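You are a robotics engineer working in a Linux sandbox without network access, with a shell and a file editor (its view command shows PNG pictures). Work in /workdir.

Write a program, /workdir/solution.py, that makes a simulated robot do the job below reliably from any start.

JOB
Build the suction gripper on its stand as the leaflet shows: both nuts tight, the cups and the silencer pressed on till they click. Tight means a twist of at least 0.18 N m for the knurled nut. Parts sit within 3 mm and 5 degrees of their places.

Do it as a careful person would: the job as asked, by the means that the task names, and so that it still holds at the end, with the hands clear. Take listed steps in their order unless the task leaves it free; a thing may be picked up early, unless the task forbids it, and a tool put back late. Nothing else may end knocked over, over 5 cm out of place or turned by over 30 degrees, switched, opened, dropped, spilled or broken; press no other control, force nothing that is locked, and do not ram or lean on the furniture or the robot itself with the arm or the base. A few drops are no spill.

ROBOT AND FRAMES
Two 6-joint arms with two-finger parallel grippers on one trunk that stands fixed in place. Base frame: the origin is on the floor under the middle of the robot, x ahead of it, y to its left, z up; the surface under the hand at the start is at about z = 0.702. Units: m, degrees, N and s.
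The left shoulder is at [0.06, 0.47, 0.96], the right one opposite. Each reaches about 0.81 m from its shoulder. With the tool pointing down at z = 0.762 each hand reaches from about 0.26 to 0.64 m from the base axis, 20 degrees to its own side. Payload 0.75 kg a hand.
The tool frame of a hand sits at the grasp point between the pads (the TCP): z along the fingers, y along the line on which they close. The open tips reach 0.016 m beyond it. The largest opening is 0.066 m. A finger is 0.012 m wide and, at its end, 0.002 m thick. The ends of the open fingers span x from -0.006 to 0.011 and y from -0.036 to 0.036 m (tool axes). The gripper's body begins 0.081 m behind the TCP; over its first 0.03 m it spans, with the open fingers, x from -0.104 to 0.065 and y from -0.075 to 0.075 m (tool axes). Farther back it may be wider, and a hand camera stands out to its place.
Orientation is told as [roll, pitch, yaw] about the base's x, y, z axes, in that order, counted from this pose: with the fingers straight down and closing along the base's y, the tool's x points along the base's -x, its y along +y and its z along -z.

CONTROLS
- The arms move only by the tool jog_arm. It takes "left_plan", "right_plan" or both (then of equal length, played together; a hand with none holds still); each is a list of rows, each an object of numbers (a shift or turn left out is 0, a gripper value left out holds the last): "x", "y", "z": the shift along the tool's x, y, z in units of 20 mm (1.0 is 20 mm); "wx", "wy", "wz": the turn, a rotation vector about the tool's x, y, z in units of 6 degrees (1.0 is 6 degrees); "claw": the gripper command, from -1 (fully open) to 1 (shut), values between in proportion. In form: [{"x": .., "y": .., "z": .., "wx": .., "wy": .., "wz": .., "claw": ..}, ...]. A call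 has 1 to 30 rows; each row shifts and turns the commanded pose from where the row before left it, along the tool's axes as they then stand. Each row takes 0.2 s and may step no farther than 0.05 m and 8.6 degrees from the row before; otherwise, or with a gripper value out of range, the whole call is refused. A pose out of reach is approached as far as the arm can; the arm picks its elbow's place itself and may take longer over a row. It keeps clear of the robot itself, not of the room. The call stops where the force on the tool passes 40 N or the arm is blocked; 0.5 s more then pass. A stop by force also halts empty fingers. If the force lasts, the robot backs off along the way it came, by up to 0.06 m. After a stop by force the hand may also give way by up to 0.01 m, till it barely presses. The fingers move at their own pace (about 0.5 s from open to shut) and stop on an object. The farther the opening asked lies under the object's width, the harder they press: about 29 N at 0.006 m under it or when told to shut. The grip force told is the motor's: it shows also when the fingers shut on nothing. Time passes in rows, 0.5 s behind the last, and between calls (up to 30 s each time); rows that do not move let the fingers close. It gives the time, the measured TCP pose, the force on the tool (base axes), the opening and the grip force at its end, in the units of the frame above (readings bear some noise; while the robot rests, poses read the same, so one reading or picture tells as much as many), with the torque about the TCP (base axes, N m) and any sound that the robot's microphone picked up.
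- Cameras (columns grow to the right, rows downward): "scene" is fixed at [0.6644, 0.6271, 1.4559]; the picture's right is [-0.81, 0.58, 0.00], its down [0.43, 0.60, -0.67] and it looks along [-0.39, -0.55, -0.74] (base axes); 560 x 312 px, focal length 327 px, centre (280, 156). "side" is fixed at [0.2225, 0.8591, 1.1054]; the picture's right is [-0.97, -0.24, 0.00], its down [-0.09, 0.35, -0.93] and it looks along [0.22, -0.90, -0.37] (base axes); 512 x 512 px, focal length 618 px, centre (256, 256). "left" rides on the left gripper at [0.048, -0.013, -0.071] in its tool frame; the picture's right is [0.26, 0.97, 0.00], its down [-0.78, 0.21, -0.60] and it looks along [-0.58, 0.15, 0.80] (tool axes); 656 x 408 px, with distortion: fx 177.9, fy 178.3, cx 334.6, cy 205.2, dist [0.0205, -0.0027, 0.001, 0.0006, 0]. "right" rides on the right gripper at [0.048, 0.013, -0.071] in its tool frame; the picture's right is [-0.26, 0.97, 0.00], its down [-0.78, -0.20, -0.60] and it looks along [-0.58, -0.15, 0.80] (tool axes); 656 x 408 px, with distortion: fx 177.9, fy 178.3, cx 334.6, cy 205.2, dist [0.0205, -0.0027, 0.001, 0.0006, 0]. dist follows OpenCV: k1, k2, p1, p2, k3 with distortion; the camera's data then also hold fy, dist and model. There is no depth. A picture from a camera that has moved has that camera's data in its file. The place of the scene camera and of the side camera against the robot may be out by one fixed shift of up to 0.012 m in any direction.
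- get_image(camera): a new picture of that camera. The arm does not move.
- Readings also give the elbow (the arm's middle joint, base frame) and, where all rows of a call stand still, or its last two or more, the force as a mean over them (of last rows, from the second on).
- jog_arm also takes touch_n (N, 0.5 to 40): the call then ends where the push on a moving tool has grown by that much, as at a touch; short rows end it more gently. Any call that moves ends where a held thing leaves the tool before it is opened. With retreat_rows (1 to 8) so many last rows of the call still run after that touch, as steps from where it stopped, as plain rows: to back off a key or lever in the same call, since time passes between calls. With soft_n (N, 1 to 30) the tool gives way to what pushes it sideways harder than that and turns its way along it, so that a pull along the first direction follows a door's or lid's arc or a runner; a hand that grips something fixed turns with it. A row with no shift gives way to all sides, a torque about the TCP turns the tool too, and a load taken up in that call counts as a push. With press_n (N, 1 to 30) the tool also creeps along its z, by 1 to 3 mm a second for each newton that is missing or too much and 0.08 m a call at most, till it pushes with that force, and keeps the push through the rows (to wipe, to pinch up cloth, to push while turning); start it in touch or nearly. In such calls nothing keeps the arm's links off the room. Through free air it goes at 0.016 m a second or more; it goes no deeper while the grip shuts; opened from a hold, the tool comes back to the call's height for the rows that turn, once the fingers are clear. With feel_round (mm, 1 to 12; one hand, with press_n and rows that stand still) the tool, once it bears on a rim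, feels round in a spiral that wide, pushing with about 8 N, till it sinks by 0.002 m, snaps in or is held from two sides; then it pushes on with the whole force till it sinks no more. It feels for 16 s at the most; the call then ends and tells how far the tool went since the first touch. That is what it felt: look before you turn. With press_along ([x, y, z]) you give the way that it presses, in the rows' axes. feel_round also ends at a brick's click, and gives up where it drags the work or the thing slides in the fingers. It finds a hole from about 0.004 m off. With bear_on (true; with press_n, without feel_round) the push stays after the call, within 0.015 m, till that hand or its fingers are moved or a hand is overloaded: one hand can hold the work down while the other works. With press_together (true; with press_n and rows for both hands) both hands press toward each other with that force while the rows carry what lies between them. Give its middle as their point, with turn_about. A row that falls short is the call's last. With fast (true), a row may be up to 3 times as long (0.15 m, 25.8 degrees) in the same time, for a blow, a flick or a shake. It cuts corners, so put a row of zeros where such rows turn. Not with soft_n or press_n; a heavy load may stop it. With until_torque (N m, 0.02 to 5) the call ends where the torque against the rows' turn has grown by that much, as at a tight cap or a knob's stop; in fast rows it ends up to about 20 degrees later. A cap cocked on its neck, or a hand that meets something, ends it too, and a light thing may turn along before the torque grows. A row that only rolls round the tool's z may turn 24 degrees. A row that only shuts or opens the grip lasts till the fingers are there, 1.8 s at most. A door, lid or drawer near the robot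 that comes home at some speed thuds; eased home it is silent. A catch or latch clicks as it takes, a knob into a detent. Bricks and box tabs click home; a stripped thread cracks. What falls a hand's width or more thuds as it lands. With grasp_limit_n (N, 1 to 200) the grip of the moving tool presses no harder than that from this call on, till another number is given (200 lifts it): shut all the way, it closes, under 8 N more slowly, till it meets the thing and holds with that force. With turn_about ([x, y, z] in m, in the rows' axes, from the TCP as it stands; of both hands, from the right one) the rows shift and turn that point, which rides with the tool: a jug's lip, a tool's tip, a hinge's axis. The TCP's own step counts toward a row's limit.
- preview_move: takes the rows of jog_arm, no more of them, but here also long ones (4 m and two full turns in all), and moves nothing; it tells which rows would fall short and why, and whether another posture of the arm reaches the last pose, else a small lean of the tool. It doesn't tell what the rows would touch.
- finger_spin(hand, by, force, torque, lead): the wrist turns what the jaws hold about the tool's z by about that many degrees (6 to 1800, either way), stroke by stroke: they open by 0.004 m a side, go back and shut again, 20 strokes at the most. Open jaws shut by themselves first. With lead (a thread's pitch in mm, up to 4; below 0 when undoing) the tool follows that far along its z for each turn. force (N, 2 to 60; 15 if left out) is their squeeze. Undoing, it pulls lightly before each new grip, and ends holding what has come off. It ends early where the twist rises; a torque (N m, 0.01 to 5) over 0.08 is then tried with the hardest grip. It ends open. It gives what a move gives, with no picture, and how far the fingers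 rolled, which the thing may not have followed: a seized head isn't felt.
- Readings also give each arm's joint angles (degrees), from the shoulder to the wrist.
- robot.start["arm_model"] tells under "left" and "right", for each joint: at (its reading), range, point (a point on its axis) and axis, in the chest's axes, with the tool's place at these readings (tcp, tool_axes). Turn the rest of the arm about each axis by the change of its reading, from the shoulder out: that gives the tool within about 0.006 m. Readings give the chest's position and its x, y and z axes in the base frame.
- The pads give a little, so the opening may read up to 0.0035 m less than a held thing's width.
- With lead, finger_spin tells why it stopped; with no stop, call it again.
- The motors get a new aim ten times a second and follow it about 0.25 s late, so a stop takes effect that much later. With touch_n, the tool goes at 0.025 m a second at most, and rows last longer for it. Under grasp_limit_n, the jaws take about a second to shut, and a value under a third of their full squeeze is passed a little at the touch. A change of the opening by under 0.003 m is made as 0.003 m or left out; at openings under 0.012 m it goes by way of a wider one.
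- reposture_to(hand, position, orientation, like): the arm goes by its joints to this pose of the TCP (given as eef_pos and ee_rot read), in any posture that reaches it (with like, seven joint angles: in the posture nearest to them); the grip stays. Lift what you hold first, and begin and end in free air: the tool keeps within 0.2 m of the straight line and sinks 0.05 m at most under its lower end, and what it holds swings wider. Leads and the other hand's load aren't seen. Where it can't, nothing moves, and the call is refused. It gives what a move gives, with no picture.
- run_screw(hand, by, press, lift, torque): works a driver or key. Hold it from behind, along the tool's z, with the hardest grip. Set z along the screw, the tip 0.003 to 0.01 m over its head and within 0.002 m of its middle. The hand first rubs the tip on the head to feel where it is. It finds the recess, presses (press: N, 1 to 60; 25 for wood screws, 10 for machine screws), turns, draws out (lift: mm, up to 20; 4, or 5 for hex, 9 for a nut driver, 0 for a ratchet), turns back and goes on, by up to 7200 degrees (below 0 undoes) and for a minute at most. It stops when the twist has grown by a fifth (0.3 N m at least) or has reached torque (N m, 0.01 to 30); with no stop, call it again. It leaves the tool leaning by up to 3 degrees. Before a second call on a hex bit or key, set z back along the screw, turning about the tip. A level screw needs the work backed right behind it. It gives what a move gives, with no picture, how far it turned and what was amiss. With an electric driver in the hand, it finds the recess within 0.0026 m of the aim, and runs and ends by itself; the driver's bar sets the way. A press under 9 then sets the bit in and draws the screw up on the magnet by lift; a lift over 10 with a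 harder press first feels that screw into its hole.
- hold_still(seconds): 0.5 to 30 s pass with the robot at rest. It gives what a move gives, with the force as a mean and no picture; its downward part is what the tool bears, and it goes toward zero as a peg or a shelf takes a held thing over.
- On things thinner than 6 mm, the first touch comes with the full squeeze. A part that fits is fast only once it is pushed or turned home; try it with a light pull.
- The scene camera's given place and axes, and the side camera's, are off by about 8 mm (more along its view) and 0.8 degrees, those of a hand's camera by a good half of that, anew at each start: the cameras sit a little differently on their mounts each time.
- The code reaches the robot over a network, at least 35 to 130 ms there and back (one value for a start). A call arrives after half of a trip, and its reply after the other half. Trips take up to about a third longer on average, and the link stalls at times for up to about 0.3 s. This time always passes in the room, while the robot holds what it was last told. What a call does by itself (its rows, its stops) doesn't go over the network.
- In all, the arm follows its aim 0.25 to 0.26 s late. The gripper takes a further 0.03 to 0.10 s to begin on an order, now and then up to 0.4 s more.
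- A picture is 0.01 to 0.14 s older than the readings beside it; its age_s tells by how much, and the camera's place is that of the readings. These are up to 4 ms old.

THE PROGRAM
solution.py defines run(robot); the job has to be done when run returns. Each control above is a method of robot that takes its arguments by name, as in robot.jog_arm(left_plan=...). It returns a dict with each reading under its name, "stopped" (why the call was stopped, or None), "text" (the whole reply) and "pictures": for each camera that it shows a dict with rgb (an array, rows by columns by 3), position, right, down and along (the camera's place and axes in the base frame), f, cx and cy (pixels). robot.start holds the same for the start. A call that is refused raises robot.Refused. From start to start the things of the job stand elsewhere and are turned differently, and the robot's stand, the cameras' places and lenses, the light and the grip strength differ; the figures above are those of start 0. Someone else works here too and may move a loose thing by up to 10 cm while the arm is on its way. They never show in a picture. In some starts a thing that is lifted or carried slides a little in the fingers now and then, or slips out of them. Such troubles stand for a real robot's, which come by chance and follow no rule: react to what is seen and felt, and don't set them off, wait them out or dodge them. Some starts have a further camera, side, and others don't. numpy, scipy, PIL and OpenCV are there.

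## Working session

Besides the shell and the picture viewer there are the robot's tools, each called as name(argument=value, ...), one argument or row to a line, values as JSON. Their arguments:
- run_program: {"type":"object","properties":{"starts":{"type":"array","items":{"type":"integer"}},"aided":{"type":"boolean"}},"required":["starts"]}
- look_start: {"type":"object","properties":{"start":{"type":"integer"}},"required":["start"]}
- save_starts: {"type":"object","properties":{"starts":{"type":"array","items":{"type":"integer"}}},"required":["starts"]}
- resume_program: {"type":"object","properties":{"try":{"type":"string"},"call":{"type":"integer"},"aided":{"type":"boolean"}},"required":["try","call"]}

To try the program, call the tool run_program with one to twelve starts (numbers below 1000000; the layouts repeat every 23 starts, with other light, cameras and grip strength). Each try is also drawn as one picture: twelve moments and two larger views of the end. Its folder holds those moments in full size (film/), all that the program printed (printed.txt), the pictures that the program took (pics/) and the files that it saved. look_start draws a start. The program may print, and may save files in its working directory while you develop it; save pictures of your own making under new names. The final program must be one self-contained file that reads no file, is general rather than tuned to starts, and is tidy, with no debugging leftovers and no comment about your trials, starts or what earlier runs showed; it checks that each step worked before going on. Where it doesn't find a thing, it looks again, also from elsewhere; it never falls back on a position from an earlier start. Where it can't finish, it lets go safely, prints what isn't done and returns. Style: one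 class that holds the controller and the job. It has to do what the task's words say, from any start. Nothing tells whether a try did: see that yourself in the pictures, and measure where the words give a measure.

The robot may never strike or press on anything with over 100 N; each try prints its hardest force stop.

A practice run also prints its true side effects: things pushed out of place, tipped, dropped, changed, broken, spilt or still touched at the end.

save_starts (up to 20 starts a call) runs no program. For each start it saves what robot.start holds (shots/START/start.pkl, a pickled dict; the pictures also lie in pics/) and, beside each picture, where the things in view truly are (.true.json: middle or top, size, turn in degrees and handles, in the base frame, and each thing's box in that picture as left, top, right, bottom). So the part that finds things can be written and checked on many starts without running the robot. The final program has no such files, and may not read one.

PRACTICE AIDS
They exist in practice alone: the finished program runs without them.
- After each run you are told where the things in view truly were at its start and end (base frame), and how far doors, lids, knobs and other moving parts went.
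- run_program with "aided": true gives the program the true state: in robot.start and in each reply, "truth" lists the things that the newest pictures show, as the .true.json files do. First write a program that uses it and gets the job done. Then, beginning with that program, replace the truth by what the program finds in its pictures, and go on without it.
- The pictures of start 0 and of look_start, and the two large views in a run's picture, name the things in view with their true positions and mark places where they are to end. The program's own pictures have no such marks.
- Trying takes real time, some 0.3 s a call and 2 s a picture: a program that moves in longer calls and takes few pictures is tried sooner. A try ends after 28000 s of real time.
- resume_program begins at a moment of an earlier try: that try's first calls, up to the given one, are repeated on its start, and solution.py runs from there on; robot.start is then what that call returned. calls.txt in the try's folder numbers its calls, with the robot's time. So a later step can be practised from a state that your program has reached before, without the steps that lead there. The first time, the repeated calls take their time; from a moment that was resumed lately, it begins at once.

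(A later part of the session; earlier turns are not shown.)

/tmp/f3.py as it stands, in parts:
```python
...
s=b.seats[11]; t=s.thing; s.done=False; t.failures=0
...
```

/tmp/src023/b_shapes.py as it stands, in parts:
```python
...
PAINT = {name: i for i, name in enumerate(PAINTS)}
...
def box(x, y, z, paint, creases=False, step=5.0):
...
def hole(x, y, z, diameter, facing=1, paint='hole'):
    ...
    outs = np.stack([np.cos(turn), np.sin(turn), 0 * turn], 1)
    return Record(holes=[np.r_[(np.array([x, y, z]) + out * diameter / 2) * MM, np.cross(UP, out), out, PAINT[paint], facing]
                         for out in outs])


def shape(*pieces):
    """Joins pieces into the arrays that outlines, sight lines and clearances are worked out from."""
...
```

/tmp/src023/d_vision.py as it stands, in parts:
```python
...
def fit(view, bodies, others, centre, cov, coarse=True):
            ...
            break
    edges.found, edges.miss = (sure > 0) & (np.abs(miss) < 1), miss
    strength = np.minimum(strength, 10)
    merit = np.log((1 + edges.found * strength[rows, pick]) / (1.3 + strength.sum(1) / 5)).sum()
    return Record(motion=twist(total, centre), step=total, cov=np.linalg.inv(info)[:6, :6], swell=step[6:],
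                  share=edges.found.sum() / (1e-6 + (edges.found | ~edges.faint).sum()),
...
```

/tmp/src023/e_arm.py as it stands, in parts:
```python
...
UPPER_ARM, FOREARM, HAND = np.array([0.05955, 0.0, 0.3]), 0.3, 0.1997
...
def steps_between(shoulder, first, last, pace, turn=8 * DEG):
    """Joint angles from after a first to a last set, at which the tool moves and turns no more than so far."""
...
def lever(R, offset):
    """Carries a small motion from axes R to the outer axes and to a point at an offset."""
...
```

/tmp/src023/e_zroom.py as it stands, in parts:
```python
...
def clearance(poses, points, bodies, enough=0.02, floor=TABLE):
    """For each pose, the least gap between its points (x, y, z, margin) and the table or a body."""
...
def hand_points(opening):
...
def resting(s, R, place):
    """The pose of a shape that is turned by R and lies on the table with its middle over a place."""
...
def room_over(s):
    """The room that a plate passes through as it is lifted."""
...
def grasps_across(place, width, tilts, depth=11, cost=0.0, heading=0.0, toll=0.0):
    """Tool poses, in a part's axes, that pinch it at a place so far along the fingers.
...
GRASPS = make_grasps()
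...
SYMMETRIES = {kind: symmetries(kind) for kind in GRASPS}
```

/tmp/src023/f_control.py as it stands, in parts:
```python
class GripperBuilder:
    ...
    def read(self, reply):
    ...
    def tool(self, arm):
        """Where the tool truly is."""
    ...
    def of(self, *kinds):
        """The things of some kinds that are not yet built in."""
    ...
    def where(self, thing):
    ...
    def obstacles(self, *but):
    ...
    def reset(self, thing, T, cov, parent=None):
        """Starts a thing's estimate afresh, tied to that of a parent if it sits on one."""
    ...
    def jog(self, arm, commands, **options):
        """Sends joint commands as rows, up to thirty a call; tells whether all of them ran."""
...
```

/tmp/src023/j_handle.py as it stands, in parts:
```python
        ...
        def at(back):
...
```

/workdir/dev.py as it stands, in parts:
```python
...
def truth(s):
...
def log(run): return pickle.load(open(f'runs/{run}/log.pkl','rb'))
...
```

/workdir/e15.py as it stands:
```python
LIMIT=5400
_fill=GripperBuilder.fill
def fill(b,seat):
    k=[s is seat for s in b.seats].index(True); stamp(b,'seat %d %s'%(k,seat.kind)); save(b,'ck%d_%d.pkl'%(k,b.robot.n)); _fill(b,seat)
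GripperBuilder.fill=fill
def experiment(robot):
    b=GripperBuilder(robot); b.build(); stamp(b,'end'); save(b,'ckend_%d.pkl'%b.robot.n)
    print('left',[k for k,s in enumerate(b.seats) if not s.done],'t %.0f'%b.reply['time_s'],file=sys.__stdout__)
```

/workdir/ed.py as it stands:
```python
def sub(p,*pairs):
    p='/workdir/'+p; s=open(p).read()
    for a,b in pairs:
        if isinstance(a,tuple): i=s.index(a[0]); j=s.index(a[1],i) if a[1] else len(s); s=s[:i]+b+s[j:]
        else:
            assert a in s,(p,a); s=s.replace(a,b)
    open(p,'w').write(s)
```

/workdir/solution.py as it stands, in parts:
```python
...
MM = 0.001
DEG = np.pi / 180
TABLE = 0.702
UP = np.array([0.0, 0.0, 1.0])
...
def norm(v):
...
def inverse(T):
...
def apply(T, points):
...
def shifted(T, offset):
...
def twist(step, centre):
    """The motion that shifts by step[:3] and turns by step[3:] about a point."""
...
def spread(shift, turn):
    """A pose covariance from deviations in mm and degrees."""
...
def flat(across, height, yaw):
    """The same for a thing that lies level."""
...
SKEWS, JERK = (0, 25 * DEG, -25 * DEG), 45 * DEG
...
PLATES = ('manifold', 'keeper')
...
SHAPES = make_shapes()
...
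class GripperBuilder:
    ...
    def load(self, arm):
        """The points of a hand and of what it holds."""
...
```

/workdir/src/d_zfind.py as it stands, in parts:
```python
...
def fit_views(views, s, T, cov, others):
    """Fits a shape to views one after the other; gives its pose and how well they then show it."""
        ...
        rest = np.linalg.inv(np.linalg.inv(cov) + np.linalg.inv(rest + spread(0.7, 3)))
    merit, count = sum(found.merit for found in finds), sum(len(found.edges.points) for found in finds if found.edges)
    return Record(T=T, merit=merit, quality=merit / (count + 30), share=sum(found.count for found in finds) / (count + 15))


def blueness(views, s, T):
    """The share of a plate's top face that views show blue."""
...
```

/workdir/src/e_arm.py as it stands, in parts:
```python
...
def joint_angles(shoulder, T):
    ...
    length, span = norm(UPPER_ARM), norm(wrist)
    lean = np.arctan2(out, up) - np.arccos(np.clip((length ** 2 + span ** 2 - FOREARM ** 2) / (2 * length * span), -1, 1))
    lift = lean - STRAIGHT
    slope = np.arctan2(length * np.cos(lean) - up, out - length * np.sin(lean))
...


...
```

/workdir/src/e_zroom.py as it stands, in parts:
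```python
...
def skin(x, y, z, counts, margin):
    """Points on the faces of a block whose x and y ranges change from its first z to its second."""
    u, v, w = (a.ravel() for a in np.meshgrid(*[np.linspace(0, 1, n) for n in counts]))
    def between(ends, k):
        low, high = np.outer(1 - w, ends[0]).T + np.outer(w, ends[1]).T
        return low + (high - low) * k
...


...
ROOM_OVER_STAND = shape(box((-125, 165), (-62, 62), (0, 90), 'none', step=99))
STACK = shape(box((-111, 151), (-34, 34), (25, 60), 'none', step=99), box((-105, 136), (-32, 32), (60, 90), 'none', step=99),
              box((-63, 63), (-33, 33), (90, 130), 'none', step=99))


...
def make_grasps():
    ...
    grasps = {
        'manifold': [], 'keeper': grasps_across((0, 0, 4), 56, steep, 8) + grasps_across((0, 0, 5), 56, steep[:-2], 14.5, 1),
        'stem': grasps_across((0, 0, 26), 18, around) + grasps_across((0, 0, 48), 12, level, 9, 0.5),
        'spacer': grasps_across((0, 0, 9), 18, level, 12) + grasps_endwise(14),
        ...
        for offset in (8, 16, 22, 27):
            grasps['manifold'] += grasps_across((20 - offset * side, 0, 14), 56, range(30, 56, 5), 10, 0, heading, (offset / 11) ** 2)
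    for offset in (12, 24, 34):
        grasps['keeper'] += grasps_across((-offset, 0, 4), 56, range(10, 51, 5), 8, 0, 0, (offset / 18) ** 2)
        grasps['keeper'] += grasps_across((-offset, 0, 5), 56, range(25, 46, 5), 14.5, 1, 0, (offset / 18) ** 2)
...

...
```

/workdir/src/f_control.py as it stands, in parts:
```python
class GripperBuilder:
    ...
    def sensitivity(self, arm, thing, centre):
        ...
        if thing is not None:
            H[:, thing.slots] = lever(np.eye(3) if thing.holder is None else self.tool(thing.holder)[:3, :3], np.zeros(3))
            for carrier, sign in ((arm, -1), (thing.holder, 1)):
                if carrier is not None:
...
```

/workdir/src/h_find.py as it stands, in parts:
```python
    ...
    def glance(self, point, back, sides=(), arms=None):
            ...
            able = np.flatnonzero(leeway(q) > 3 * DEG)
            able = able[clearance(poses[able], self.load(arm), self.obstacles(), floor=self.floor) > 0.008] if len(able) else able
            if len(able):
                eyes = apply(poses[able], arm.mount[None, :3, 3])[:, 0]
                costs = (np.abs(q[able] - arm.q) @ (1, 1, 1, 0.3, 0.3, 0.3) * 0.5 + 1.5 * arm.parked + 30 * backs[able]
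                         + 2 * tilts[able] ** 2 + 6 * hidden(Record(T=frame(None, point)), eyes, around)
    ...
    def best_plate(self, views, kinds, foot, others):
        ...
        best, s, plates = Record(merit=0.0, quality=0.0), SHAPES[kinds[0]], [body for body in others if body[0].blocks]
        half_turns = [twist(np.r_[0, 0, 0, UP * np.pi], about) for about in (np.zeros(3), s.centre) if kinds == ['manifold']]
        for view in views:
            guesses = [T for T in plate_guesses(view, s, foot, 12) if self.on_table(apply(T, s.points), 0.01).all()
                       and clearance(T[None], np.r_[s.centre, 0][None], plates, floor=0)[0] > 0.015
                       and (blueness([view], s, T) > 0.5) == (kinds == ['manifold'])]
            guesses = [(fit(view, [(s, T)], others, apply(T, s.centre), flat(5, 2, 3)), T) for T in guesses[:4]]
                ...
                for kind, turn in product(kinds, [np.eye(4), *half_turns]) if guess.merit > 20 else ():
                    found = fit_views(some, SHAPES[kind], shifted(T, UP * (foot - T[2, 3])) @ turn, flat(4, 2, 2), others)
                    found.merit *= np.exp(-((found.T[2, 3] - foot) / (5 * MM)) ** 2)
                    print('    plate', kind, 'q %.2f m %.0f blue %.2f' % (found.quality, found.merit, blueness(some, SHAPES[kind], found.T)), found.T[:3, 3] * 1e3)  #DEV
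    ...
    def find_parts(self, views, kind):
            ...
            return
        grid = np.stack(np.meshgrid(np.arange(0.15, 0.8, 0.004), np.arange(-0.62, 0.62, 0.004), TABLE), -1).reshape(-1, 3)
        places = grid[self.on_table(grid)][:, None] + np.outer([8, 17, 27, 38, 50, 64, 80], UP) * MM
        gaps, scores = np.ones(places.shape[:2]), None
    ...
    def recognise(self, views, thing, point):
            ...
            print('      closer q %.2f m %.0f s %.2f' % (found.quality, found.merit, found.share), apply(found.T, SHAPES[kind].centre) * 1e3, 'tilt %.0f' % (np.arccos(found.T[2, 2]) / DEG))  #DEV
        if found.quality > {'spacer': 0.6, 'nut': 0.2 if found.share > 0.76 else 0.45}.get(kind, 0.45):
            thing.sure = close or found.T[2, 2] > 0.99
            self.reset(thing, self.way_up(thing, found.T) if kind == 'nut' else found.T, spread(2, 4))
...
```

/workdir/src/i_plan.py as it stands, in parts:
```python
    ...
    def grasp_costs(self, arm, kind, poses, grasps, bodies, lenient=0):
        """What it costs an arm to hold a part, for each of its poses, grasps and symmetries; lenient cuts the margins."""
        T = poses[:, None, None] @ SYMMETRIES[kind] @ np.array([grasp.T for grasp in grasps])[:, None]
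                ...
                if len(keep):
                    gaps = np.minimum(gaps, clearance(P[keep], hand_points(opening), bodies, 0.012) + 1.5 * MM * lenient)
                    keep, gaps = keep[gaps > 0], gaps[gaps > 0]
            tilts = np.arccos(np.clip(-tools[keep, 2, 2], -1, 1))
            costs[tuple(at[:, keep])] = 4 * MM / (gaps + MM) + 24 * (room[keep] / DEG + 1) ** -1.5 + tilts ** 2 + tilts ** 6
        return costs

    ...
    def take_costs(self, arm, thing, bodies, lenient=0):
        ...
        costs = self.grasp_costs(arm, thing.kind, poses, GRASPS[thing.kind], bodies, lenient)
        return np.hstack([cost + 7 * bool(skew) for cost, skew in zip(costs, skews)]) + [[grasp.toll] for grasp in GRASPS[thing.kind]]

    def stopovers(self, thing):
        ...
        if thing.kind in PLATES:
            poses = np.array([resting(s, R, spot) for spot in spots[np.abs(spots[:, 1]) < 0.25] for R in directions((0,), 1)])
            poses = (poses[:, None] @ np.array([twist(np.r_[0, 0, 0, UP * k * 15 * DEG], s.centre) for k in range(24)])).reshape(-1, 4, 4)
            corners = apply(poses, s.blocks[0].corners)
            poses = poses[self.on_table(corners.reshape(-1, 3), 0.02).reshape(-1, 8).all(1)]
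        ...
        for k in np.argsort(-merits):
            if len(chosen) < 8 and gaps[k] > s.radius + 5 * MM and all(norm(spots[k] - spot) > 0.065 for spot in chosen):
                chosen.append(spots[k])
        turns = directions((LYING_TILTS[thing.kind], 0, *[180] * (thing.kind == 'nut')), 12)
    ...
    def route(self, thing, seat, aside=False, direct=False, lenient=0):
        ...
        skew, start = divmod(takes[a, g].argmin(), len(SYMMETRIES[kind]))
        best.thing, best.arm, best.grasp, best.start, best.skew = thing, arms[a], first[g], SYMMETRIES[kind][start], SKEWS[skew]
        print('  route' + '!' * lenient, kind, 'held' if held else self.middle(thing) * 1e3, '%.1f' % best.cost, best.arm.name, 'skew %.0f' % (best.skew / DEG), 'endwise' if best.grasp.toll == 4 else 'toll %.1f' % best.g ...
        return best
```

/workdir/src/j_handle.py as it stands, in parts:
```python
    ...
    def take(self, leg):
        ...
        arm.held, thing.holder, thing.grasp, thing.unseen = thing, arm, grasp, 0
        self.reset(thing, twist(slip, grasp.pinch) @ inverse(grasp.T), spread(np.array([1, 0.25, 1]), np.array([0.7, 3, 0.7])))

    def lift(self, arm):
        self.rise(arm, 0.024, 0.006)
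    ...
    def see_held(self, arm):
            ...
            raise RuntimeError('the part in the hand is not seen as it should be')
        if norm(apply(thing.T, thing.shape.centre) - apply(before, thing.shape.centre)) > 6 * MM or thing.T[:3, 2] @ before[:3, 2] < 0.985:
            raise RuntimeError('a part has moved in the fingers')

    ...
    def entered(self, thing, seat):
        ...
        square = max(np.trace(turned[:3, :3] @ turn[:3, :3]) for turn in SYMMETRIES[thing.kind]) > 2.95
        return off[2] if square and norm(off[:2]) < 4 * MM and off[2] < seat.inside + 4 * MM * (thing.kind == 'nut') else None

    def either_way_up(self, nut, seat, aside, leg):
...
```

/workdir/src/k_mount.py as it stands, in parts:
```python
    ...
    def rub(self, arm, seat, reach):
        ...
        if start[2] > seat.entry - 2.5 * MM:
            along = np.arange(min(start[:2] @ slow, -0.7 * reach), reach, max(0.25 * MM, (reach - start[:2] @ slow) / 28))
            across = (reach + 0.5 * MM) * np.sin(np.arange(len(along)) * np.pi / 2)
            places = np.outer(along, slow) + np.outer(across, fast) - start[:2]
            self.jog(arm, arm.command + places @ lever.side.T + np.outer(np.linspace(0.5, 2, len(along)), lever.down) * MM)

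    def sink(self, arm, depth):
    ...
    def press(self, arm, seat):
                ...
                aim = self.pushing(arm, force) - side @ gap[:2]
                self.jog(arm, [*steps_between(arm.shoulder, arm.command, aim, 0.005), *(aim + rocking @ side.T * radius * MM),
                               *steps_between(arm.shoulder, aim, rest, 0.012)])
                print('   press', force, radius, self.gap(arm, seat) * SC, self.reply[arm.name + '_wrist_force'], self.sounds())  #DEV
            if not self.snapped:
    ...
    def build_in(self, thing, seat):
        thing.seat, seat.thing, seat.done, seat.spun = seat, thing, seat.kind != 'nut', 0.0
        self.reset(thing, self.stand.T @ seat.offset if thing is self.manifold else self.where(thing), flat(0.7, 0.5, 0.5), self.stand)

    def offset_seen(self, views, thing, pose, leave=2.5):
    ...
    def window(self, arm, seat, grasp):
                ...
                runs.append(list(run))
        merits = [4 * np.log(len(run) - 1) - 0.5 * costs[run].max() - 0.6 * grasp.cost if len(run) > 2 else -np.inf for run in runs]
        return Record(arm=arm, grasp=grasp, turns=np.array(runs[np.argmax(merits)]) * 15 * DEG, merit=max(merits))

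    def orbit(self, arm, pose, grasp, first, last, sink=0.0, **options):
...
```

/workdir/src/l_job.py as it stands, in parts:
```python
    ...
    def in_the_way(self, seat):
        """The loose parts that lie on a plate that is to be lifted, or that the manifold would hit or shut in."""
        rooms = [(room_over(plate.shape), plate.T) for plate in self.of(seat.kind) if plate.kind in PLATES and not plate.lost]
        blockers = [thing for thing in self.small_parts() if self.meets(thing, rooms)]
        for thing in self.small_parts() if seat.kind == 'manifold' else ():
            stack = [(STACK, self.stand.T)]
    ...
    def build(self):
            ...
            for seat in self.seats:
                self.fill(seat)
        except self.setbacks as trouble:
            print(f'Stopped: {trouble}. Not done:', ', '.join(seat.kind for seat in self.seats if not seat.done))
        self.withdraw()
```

```bash
cd /workdir && grep -n 'swell\b\|\.miss\b\|\.swell' src/*.py | cut -c1-140; cat > /tmp/ed2.py <<'EOF'
import sys; sys.path.insert(0,'/workdir')
from ed import sub
sub('src/b_shapes.py',
("""    return Record(holes=[np.r_[(np.array([x, y, z]) + out * diameter / 2) * MM, np.cross(UP, out), out, PAINT[paint], facing]
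                         for out in outs])
""","""    places = (np.array([x, y, z]) + outs * diameter / 2) * MM
    return Record(holes=[np.r_[place, np.cross(UP, out), out, PAINT[paint], facing]
                         for place, out in zip(places, outs)])
"""))
sub('src/d_vision.py',
("    edges.found, edges.miss = (sure > 0) & (np.abs(miss) < 1), miss\n","    edges.found = (sure > 0) & (np.abs(miss) < 1)\n"),
(", cov=np.linalg.inv(info)[:6, :6], swell=step[6:],",", cov=np.linalg.inv(info)[:6, :6],"))
sub('src/d_zfind.py',
("""    merit, count = sum(found.merit for found in finds), sum(len(found.edges.points) for found in finds if found.edges)
    return Record(T=T, merit=merit, quality=merit / (count + 30), share=sum(found.count for found in finds) / (count + 15))
""","""    merit, matched = sum(found.merit for found in finds), sum(found.count for found in finds)
    count = sum(len(found.edges.points) for found in finds if found.edges)
    return Record(T=T, merit=merit, quality=merit / (count + 30), share=matched / (count + 15))
"""))
sub('src/e_arm.py',
("""    lean = np.arctan2(out, up) - np.arccos(np.clip((length ** 2 + span ** 2 - FOREARM ** 2) / (2 * length * span), -1, 1))
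""","""    cosine = (length ** 2 + span ** 2 - FOREARM ** 2) / (2 * length * span)
    lean = np.arctan2(out, up) - np.arccos(np.clip(cosine, -1, 1))
"""))
sub('src/e_zroom.py',
("""STACK = shape(box((-111, 151), (-34, 34), (25, 60), 'none', step=99), box((-105, 136), (-32, 32), (60, 90), 'none', step=99),
""","""STACK = shape(box((-111, 151), (-34, 34), (25, 60), 'none', step=99),
              box((-105, 136), (-32, 32), (60, 90), 'none', step=99),
"""),
("""        'manifold': [], 'keeper': grasps_across(""","""        'manifold': [],
        'keeper': grasps_across("""),
("""            grasps['manifold'] += grasps_across((20 - offset * side, 0, 14), 56, range(30, 56, 5), 10, 0, heading, (offset / 11) ** 2)
""","""            grasps['manifold'] += grasps_across((20 - offset * side, 0, 14), 56, range(30, 56, 5), 10, 0, heading,
                                                (offset / 11) ** 2)
"""),
("""for n in counts]))
    def between""","""for n in counts]))

    def between"""))
sub('src/f_control.py',
("""            H[:, thing.slots] = lever(np.eye(3) if thing.holder is None else self.tool(thing.holder)[:3, :3], np.zeros(3))
""","""            axes = np.eye(3) if thing.holder is None else self.tool(thing.holder)[:3, :3]
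            H[:, thing.slots] = lever(axes, np.zeros(3))
"""))
sub('src/h_find.py',
("""            able = able[clearance(poses[able], self.load(arm), self.obstacles(), floor=self.floor) > 0.008] if len(able) else able
""","""            if len(able):
                able = able[clearance(poses[able], self.load(arm), self.obstacles(), floor=self.floor) > 0.008]
"""),
("""        half_turns = [twist(np.r_[0, 0, 0, UP * np.pi], about) for about in (np.zeros(3), s.centre) if kinds == ['manifold']]
""","""        blue = kinds == ['manifold']
        half_turns = [twist(np.r_[0, 0, 0, UP * np.pi], about) for about in (np.zeros(3), s.centre) if blue]
"""),
("""(blueness([view], s, T) > 0.5) == (kinds == ['manifold'])]""","""(blueness([view], s, T) > 0.5) == blue]"""),
("""                    found = fit_views(some, SHAPES[kind], shifted(T, UP * (foot - T[2, 3])) @ turn, flat(4, 2, 2), others)
""","""                    pose = shifted(T, UP * (foot - T[2, 3])) @ turn
                    found = fit_views(some, SHAPES[kind], pose, flat(4, 2, 2), others)
"""),
("""        grid = np.stack(np.meshgrid(np.arange(0.15, 0.8, 0.004), np.arange(-0.62, 0.62, 0.004), TABLE), -1).reshape(-1, 3)
""","""        grid = np.meshgrid(np.arange(0.15, 0.8, 0.004), np.arange(-0.62, 0.62, 0.004), TABLE)
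        grid = np.stack(grid, -1).reshape(-1, 3)
"""))
sub('src/i_plan.py',
('''"""What it costs an arm to hold a part, for each of its poses, grasps and symmetries; lenient cuts the margins."""''',
 '''"""What it costs an arm to hold a part, for each pose, grasp and symmetry; lenient cuts the margins."""'''),
("""                    gaps = np.minimum(gaps, clearance(P[keep], hand_points(opening), bodies, 0.012) + 1.5 * MM * lenient)
""","""                    free = clearance(P[keep], hand_points(opening), bodies, 0.012)
                    gaps = np.minimum(gaps, free + 1.5 * MM * lenient)
"""),
("""            costs[tuple(at[:, keep])] = 4 * MM / (gaps + MM) + 24 * (room[keep] / DEG + 1) ** -1.5 + tilts ** 2 + tilts ** 6
""","""            costs[tuple(at[:, keep])] = (4 * MM / (gaps + MM) + 24 * (room[keep] / DEG + 1) ** -1.5
                                         + tilts ** 2 + tilts ** 6)
"""),
("""        return np.hstack([cost + 7 * bool(skew) for cost, skew in zip(costs, skews)]) + [[grasp.toll] for grasp in GRASPS[thing.kind]]
""","""        tolls = [[grasp.toll] for grasp in GRASPS[thing.kind]]
        return np.hstack([cost + 7 * bool(skew) for cost, skew in zip(costs, skews)]) + tolls
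"""),
("""            poses = np.array([resting(s, R, spot) for spot in spots[np.abs(spots[:, 1]) < 0.25] for R in directions((0,), 1)])
            poses = (poses[:, None] @ np.array([twist(np.r_[0, 0, 0, UP * k * 15 * DEG], s.centre) for k in range(24)])).reshape(-1, 4, 4)
""","""            poses = np.array([resting(s, np.eye(3), spot) for spot in spots[np.abs(spots[:, 1]) < 0.25]])
            turns = np.array([twist(np.r_[0, 0, 0, UP * k * 15 * DEG], s.centre) for k in range(24)])
            poses = (poses[:, None] @ turns).reshape(-1, 4, 4)
"""),
("""            if len(chosen) < 8 and gaps[k] > s.radius + 5 * MM and all(norm(spots[k] - spot) > 0.065 for spot in chosen):
""","""            if len(chosen) < 8 and gaps[k] > s.radius + 5 * MM and all(norm(spots[k] - p) > 0.065 for p in chosen):
"""),
("""        best.thing, best.arm, best.grasp, best.start, best.skew = thing, arms[a], first[g], SYMMETRIES[kind][start], SKEWS[skew]
""","""        best.thing, best.arm, best.grasp = thing, arms[a], first[g]
        best.start, best.skew = SYMMETRIES[kind][start], SKEWS[skew]
"""))
sub('src/j_handle.py',
("""        self.reset(thing, twist(slip, grasp.pinch) @ inverse(grasp.T), spread(np.array([1, 0.25, 1]), np.array([0.7, 3, 0.7])))
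""","""        self.reset(thing, twist(slip, grasp.pinch) @ inverse(grasp.T),
                   spread(np.array([1, 0.25, 1]), np.array([0.7, 3, 0.7])))
"""),
("""        if norm(apply(thing.T, thing.shape.centre) - apply(before, thing.shape.centre)) > 6 * MM or thing.T[:3, 2] @ before[:3, 2] < 0.985:
""","""        shift = norm(apply(thing.T, thing.shape.centre) - apply(before, thing.shape.centre))
        if shift > 6 * MM or thing.T[:3, 2] @ before[:3, 2] < 0.985:
"""),
("""        return off[2] if square and norm(off[:2]) < 4 * MM and off[2] < seat.inside + 4 * MM * (thing.kind == 'nut') else None
""","""        deep = off[2] < seat.inside + 4 * MM * (thing.kind == 'nut')
        return off[2] if square and deep and norm(off[:2]) < 4 * MM else None
"""))
sub('src/k_mount.py',
("""            along = np.arange(min(start[:2] @ slow, -0.7 * reach), reach, max(0.25 * MM, (reach - start[:2] @ slow) / 28))
""","""            begin = start[:2] @ slow
            along = np.arange(min(begin, -0.7 * reach), reach, max(0.25 * MM, (reach - begin) / 28))
"""),
("""            self.jog(arm, arm.command + places @ lever.side.T + np.outer(np.linspace(0.5, 2, len(along)), lever.down) * MM)
""","""            depths = np.linspace(0.5, 2, len(along)) * MM
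            self.jog(arm, arm.command + places @ lever.side.T + np.outer(depths, lever.down))
"""),
("""                self.jog(arm, [*steps_between(arm.shoulder, arm.command, aim, 0.005), *(aim + rocking @ side.T * radius * MM),
""","""                self.jog(arm, [*steps_between(arm.shoulder, arm.command, aim, 0.005),
                               *(aim + rocking @ side.T * radius * MM),
"""),
("""        self.reset(thing, self.stand.T @ seat.offset if thing is self.manifold else self.where(thing), flat(0.7, 0.5, 0.5), self.stand)
""","""        pose = self.stand.T @ seat.offset if thing is self.manifold else self.where(thing)
        self.reset(thing, pose, flat(0.7, 0.5, 0.5), self.stand)
"""),
("""        merits = [4 * np.log(len(run) - 1) - 0.5 * costs[run].max() - 0.6 * grasp.cost if len(run) > 2 else -np.inf for run in runs]
""","""        merits = [4 * np.log(len(run) - 1) - 0.5 * costs[run].max() - 0.6 * grasp.cost if len(run) > 2 else -np.inf
                  for run in runs]
"""))
sub('src/l_job.py',
("""        rooms = [(room_over(plate.shape), plate.T) for plate in self.of(seat.kind) if plate.kind in PLATES and not plate.lost]
""","""        rooms = [(room_over(plate.shape), plate.T) for plate in self.of(seat.kind)
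                 if plate.kind in PLATES and not plate.lost]
"""))
EOF
python3 /tmp/ed2.py; ./mk.sh; awk 'length>120{print FNR": "$0}' solution.py; python3 lint.py | grep -v 'unused local'; grep -n 'print\|DEV\|open(\|import' solution.py; cat /tmp/f3.py | head -30
```

```text
src/d_vision.py:186:    edges.found, edges.miss = (sure > 0) & (np.abs(miss) < 1), miss
src/d_vision.py:189:    return Record(motion=twist(total, centre), step=total, cov=np.linalg.inv(info)[:6, :6], swell=step[6:],
2049 solution.py
long lines 0
2:from contextlib import suppress
3:from itertools import product
4:from types import SimpleNamespace as Record
6:import cv2
7:import numpy as np
2044:            print(f'Stopped: {trouble}. Not done:', ', '.join(seat.kind for seat in self.seats if not seat.done))
exec(open('/tmp/f.py').read().split("f=F(3)")[0])
f=F(3); f.n=-10**6; b=g['restore'](f,'/workdir/runs/021_start4/ckend_1199.pkl')
for s in b.seats: s.inside=s.entry-.0045; s.spun=0.
for t in b.things: t.sided=True
for a in b.arms: f.T[a.name]=linkage(a.shoulder,a.command).T
b.read(f.reply())
import io,contextlib
def go(s):
    o=io.StringIO()
    try:
        with contextlib.redirect_stdout(o): b.advance(s)
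    except RuntimeError as e: print('ERR',e)
    print([' '.join(l.split()[:2]) for l in o.getvalue().split('\n') if l.strip() and '#' not in l and 'BAD' not in l][:24],s.thing is not None,s.proud,s.spun)
s=b.seats[11]; t=s.thing; s.done=False; t.failures=0
b.confirm=lambda *a:True; b.see_held=lambda *a:None
_grip=b.grip
def grip(arm,o,**k):
    _grip(arm,o,**k)
b.grip=grip
go(s); t.sure=True; print(t.T[2,2])
for i in range(3):
    go(s); t.sure=True; print(t.T[2,2],t.holder is not None)
```

```bash
cd /workdir && python3 - <<'EOF'
from ed import sub
sub('src/l_job.py',("""                self.fill(seat)
        except self.setbacks as trouble:
            print(f'Stopped""","""                self.fill(seat)
            print('The gripper is built.')
        except self.setbacks as trouble:
            print(f'Stopped"""))
EOF
./mk.sh e15.py; (python3 stock.py 023_start47 2>&1 | grep -v 'hint\|^      \|plate' | tail -22 | cut -c1-100) & (P=man,kee python3 plan.py 2 6; python3 /tmp/f3.py 2>&1 | tail -8 | cut -c1-200); wait; rm -rf /tmp/src024; cp -r src /tmp/src024
```

```text
2171 solution.py
2 (0.505, -0.03) ok cpu 11 manL8o0 manR3o0(20) keeR4o12(21)
6 (0.555, np.float64(0.02)) ok cpu 15 manL23o27(50) keeR13o0 keeL8o12(39)
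-0.9999902228717482
['route nut', 'UNSETTLED [-6.55', 'UNSETTLED [', 'UNSETTLED [-6.73', 'shut nut', 'route nut', 'put nut'] False 0 47.13076112159724
-1.2055330983373041e-06 False
['route nut', 'UNSETTLED [-1.14', 'UNSETTLED [', 'UNSETTLED [-0.8', 'shut nut', 'route nut', 'put nut'] False 0 47.13076112159724
5.3986422307493024e-08 False
ERR a nut was upside down
['route nut', 'shut nut', 'route nut', 'SHORT path', 'UNSETTLED [', 'hover [-4.71', 'landed [', 'RUB nut', 'pushed [', 'THREAD True'] False 0 47.13076112159724
0.7071067167195365 True
  found manifold [435.83 229.46 728.84] 2.4625142050230893
  found keeper [ 483.91 -177.86  720.74] -0.9526509995589323
  found board [ 485.83 -280.48  713.08] 179.00730884083532
  found rack [457.1  381.35 713.63] 176.8450947477146
  found red [547.92  -8.75 728.05] axis [-0. -0.  1.] q 0.85
  found red [ 344.99 -360.46  715.67] axis [ 0.72 -0.69  0.06] q 0.66
  found orange [ 492.25 -140.3   710.73] axis [-0.97  0.22 -0.  ] q 0.69
  found orange [ 308.92 -101.21  711.56] axis [ 0.79 -0.62  0.03] q 0.62
  found stem [456.29 357.59 745.41] axis [-0. -0.  1.] q 0.77
  found stem [458.78 405.24 745.13] axis [ 0. -0.  1.] q 0.71
  found stem [408.74 408.03 745.54] axis [-0.01  0.01  1.  ] q 0.61
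  found stem [406.09 359.83 743.67] axis [-0.    0.01  1.  ] q 0.68
  found stem [358.91 410.65 744.66] axis [-0. -0.  1.] q 0.62
  found stem [356.17 363.1  744.39] axis [-0.    0.01  1.  ] q 0.75
  found silencer [601.21 488.88 710.94] axis [ 0.51  0.86 -0.04] q 0.89
  found nut [ 517.12 -339.74  714.28] axis [0.05 1.   0.03] q 0.46
  found nut [ 310.33 -183.61  704.34] axis [0.   0.06 1.  ] q 0.62
  found spacer [506.16 354.39 732.32] axis [-0.01  0.    1.  ] q 1.00
  found spacer [508.82 402.33 732.31] axis [-0.01  0.01  1.  ] q 1.00
missing ['green', 'green'] cpu 85.15080523490906
```

```bash
cd /workdir && grep -a 'found\|green hint\|closer' runs/023_start47/log.txt | head -50 | cut -c1-150 | grep -a -A1 'green'; python3 stock.py 023_start47 2>&1 | grep -a 'green' | cut -c1-150
```

```text
    green hint [478. -20. 729.] 4 True q 0.04 m 12 s 0.49 [478.   -32.17 730.99] tilt 55
    green hint [478. -36. 729.] 4 True q 0.45 m 223 s 0.85 [478.47 -30.55 724.28] tilt 89
    green hint [ 410. -220.  719.] 4 False q 0.39 m 150 s 0.82 [ 402.24 -216.9   713.95] tilt 89
      closer q 0.33 m 142 s 0.83 [ 402.22 -216.66  712.32] tilt 87
    green hint [ 394. -216.  719.] 4 False q 0.06 m 22 s 0.55 [ 401.14 -213.34  716.14] tilt 32
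    green hint [490. -28. 719.] 4 False q 0.44 m 216 s 0.85 [478.55 -30.56 724.21] tilt 89
      closer q 0.46 m 209 s 0.87 [478.18 -30.87 724.35] tilt 89
  found green [478.18 -30.87 724.35] axis [-0.16  0.99  0.02] q 0.46
    green hint [ 418. -204.  752.] 3 False q -0.04 m -15 s 0.27 [ 408.16 -200.81  762.56] tilt 72
      closer q 0.46 m 143 s 0.83 [ 516.76 -340.26  715.54] tilt 89
    green hint [478. -20. 729.] 4 True q 0.04 m 13 s 0.49 [478.11 -32.09 730.7 ] tilt 55
    green hint [478. -36. 729.] 4 True q 0.45 m 221 s 0.85 [478.52 -30.55 724.22] tilt 89
    green hint [ 410. -220.  719.] 4 False q 0.41 m 158 s 0.84 [ 402.27 -216.96  714.22] tilt 89
    green hint [ 394. -216.  719.] 4 False q -0.01 m -3 s 0.46 [ 404.78 -216.23  720.78] tilt 150
    green hint [490. -28. 719.] 4 False q 0.44 m 218 s 0.85 [478.55 -30.56 724.23] tilt 89
    green hint [466. -28. 740.] 4 True q 0.43 m 212 s 0.84 [477.79 -30.52 725.44] tilt 89
missing ['green', 'green'] cpu 77.72357368469238
```

```bash
cd /workdir && ls runs | tail -30 | tr '\n' ' '; ls runs/023_start47 | head -30 | tr '\n' ' '; head -c 1500 runs/023_start47/printed.txt; cat dev.py | head -40
```

```text
021_start4 021_start5 021_start6 021_start7 021_start8 021_start9 022_start26 022_start28 022_start33 022_start35 022_start37 022_start38 022_start39 022_start40 022_start41 022_start42 022_start43 022_start44 023_start46 023_start47 023_start48 023_start49 023_start50 023_start52 023_start53 023_start54 023_start57 023_start60 023_start67 023_start68 calls.txt ck0_119.pkl ck1_276.pkl ck2_310.pkl ck3_336.pkl ck4_378.pkl ck5_409.pkl ck6_450.pkl ck7_482.pkl ck8_516.pkl ck9_568.pkl ckend_1847.pkl film film.png log.txt pics printed.txt solution.py stock_1001.pkl stock_1009.pkl stock_1062.pkl stock_1072.pkl stock_1080.pkl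 stock_1133.pkl stock_1143.pkl stock_1151.pkl stock_1204.pkl stock_1214.pkl stock_1222.pkl stock_1275.pkl left [9, 10, 11, 12, 13, 14, 15, 16, 17, 18] t 3397
calls 1847 real 4373 cpu 680
import json, pickle, glob, numpy as np, cv2
from scipy.spatial.transform import Rotation as Rot
def loadpic(path):
    d=json.load(open(path.replace('.png','.json')))
    d={k:(np.array(v) if isinstance(v,list) else v) for k,v in d.items()}
    d['rgb']=cv2.imread(path)[:,:,::-1].copy(); return d
def proj(p,X):
    R=np.array([p['right'],p['down'],p['along']]); c=(np.asarray(X)-p['position'])@R.T
    z=np.where(c[...,2]>1e-3,c[...,2],np.nan); x=c[...,0]/z; y=c[...,1]/z
    if 'dist' in p:
        k1,k2,p1,p2,k3=p['dist']; r=x*x+y*y; r=np.where(r<6,r,np.nan); g=1+k1*r+k2*r*r
        x,y=x*g+2*p1*x*y+p2*(r+2*x*x), y*g+p1*(r+2*y*y)+2*p2*x*y
    return np.stack([p['f']*x+p['cx'],p.get('fy',p['f'])*y+p['cy']],-1)
def ortho(p,z,x0,x1,y0,y1,res):
    xs=np.arange(x1,x0,-res); ys=np.arange(y1,y0,-res)
    X,Y=np.meshgrid(xs,ys,indexing='ij')
    uv=np.nan_to_num(proj(p,np.stack([X,Y,0*X+z],-1)),nan=-10).astype(np.float32)
    return cv2.remap(p['rgb'],uv[...,0],uv[...,1],cv2.INTER_CUBIC)
def gam(im,g=0.7): return (255*(im/255.)**g).astype(np.uint8)
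def truth(s):
    return json.load(open(f'/workdir/shots/{s%23}/pics/000_scene.true.json'))['things']
def sheet(ims,cols,path='v/a.png',s=1.0,labels=None,g=0.7):
    out=[]
    for i,im in enumerate(ims):
        im=cv2.resize(gam(im,g)[:,:,::-1],None,fx=s,fy=s,interpolation=cv2.INTER_CUBIC if s>1 else cv2.INTER_AREA).copy()
        cv2.putText(im,str(labels[i] if labels else i),(4,18),0,0.55,(0,255,255),1); out.append(im)
    H=max(o.shape[0] for o in out); W=max(o.shape[1] for o in out)
    out=[cv2.copyMakeBorder(o,0,H-o.shape[0],0,W-o.shape[1],0) for o in out]
    while len(out)%cols: out.append(out[0]*0)
    cv2.imwrite(path,np.vstack([np.hstack(out[i:i+cols]) for i in range(0,len(out),cols)]))
def log(run): return pickle.load(open(f'runs/{run}/log.pkl','rb'))
def K(p): return np.array([[p['f'],0,p['cx']],[0,p.get('fy',p['f']),p['cy']],[0,0,1.]])
def setpose(p,rv,tv):
    R=cv2.Rodrigues(rv)[0]; q=dict(p); q['position']=(-R.T@tv).ravel(); q['right'],q['down'],q['along']=R; return q
def grid(im,x0,x1,y0,y1,res,step=0.01):
    im=im.copy()
    for x in np.arange(np.ceil(x0/step),np.floor(x1/step)+1):
        for y in np.arange(np.ceil(y0/step),np.floor(y1/step)+1):
            c=(int(round((y1-y*step)/res)),int(round((x1-x*step)/res)))
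            big=(x%5==0 and y%5==0)
```

```bash
cd /workdir && cat > /tmp/hs.py <<'EOF'
import sys; sys.path.insert(0,'/workdir')
from vdev import *
import re,collections
rows=collections.defaultdict(list)
for d in sorted(glob.glob('/workdir/runs/02[1-9]_start*')):
    n=int(d.split('start')[1]); 
    if not os.path.exists(d+'/log.txt'): continue
    L=open(d+'/log.txt',errors='ignore').read().split('\n'); found=[]; items=[]; kind=None; phase=0
    for i,l in enumerate(L):
        if l.startswith('== seat 0'): phase=1
        m=re.match(r'\s+(\w+) hint \[.*?\] (\d) (\w+) q (\S+) m (\S+) s (\S+) \[(.*?)\] tilt (\d+)',l)
        if m: kind=m[1]; items.append([kind,float(m[4]),float(m[6]),np.array(m[7].split(),float),int(m[8]),phase,False,'close' if m[3]=='True' else 'far']); continue
        m=re.match(r'\s+closer q (\S+) m (\S+) s (\S+) \[(.*?)\] tilt (\d+)',l)
        if m: items[-1][1:5]=float(m[1]),float(m[3]),np.array(m[4].split(),float),int(m[5]); items[-1][7]='closer'; continue
        if l.startswith('  found '+str(kind)) and items: items[-1][6]=True
    for it in items:
        same=[o for o in items if o[6] and o[0]==it[0] and norm(o[3]-it[3])<8]
        tr=[t for t in truth(n) if KIND.get(t['name'])==it[0] and norm(np.array(t['centre'])*1e3-it[3])<10]
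        rows[it[0]].append((it[1],it[2],it[6],bool(same),bool(tr),it[5],it[7],it[4],d[-11:].strip('_'),np.round(it[3])))
for k,R in rows.items():
    acc=sorted([r for r in R if r[2]],key=lambda r:r[0]); rej=sorted([r for r in R if not r[2] and (r[0]>0.22 or r[1]>0.7)],key=lambda r:-r[0])
    print('==',k,len(R),'accepted',len(acc),'lowest',[(r[0],r[1],r[8][-7:]) for r in acc[:6]])
    for r in rej[:14]: print('   rej q %.2f s %.2f'%r[:2],'later' if r[3] else '-','TRUE' if r[4] else '-',*r[5:])
EOF
python3 /tmp/hs.py | cut -c1-200
```

```text
== red 57 accepted 56 lowest [(0.58, 0.91, 'start67'), (0.66, 0.92, 'start47'), (0.67, 0.92, 'start41'), (0.73, 0.95, 'start38'), (0.73, 0.89, 'start43'), (0.74, 0.95, 'start39')]
   rej q 0.36 s 0.59 - - 0 close 161 022_start37 [ 480. -261.  746.]
== orange 115 accepted 105 lowest [(0.53, 0.82, 'start53'), (0.6, 0.9, 'start50'), (0.61, 0.89, 'start28'), (0.61, 0.92, 'start41'), (0.62, 0.89, 'start47'), (0.62, 0.87, 'start47')]
== stem 162 accepted 153 lowest [(0.46, 0.71, 'start57'), (0.56, 0.81, 'start33'), (0.58, 0.87, 'start48'), (0.6, 0.82, 'start50'), (0.61, 0.89, 'start33'), (0.61, 0.84, 'start35')]
   rej q 0.45 s 0.73 later TRUE 0 closer 1 022_start26 [349. 317. 752.]
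   rej q 0.42 s 0.58 later - 1 close 1 023_start53 [431.  60. 738.]
   rej q 0.41 s 0.57 later - 1 close 0 023_start53 [431.  60. 741.]
   rej q 0.33 s 0.55 - - 1 close 87 022_start28 [576.  45. 764.]
== silencer 66 accepted 66 lowest [(0.63, 0.87, 'start43'), (0.64, 0.9, 'start67'), (0.67, 0.89, 'start28'), (0.67, 0.89, 'start67'), (0.67, 0.92, 'start68'), (0.69, 0.9, 'start44')]
== green 107 accepted 102 lowest [(0.46, 0.87, 'start47'), (0.56, 0.88, 'start39'), (0.56, 0.86, 'start42'), (0.57, 0.85, 'start67'), (0.59, 0.87, 'start41'), (0.63, 0.87, 'start41')]
   rej q 0.45 s 0.85 later TRUE 0 close 89 023_start47 [478. -31. 724.]
   rej q 0.33 s 0.83 - TRUE 0 closer 87 023_start47 [ 402. -217.  712.]
== nut 283 accepted 82 lowest [(0.32, 0.8, 'start33'), (0.34, 0.8, 'start49'), (0.36, 0.82, 'start60'), (0.37, 0.84, 'start28'), (0.39, 0.82, 'start37'), (0.41, 0.8, 'start57')]
   rej q 0.37 s 0.73 later - 1 close 88 023_start67 [269. 159. 714.]
   rej q 0.35 s 0.73 later - 1 close 87 023_start67 [269. 160. 714.]
   rej q 0.31 s 0.71 later - 1 close 79 023_start67 [270. 161. 716.]
   rej q 0.24 s 0.64 - - 0 closer 3 022_start39 [ 543. -358.  717.]
   rej q 0.23 s 0.62 - - 0 closer 72 023_start48 [505. 273. 727.]
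== spacer 51 accepted 48 lowest [(0.78, 0.86, 'start39'), (0.8, 0.83, 'start48'), (0.85, 0.87, 'start46'), (0.89, 0.93, 'start68'), (0.91, 0.91, 'start28'), (0.92, 0.93, 'start68')]
```

```bash
cd /workdir && grep -a -n -B12 'closer q 0.33' runs/023_start47/log.txt | grep -a '#' | tail -3; cat pics.py
```

```text
153-     #96 right [ 386.77 -221.24  809.  ]
155-     #98 right [ 396.13 -229.29  814.38]
157-     #101 right [ 409.08 -231.11  812.51]
# pics.py "[('RUN',[calls]),...],crop=(x0,y0,x1,y1),s=,cols=" : sheet of the pictures at or after these calls
from vdev import *
def P(items,crop=(200,60,460,300),s=1.4,cols=4):
    ims=[];lab=[]
    for run,ns in items:
        G=[l for l in tap(run)[1] if l['name']=='get_image']
        for n in ns:
            l=G[n] if n<0 else next(l for l in G if l['n']>=n); ims.append(rgb(run,l)[crop[1]:crop[3],crop[0]:crop[2]]); lab.append(f"{run[-2:]} {l['n']}")
    sheet(ims,cols,s=s,labels=lab,g=.8)
eval('P('+sys.argv[1]+')')
```

```bash
cd /workdir && python3 pics.py "[('023_start47',[96,98,101])],crop=(180,60,480,300),s=1.5,cols=3"
```

```text
(no output)
```

View /workdir/v/a.png

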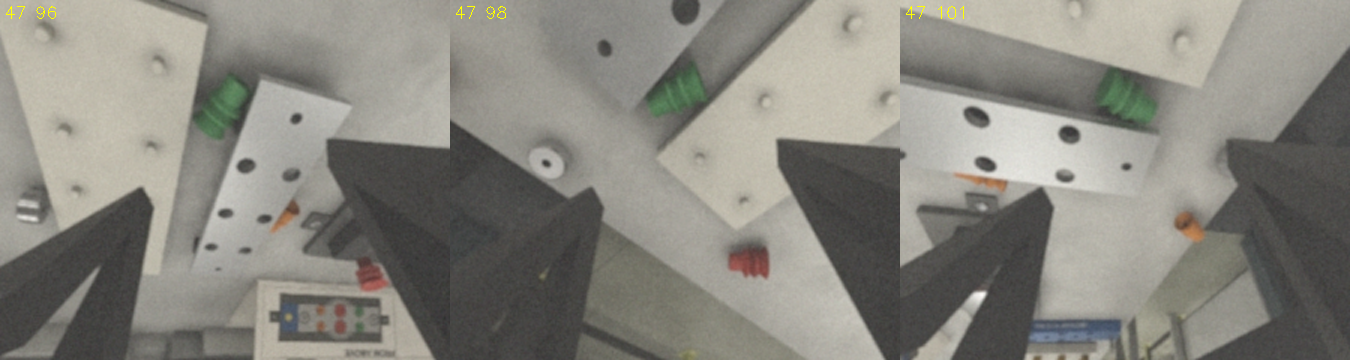

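```bash
cd /workdir && python3 - <<'EOF'
from ed import sub
sub('src/h_find.py',("""        if found.quality > {'spacer': 0.6, 'nut': 0.2 if found.share > 0.76 else 0.45}.get(kind, 0.45):
""","""        if found.quality > (0.6 if kind == 'spacer' else 0.2 if found.share > 0.76 else 0.45):
"""))
EOF
./mk.sh e15.py; rm -rf /tmp/src024; cp -r src /tmp/src024
```

```text
2171 solution.py
```

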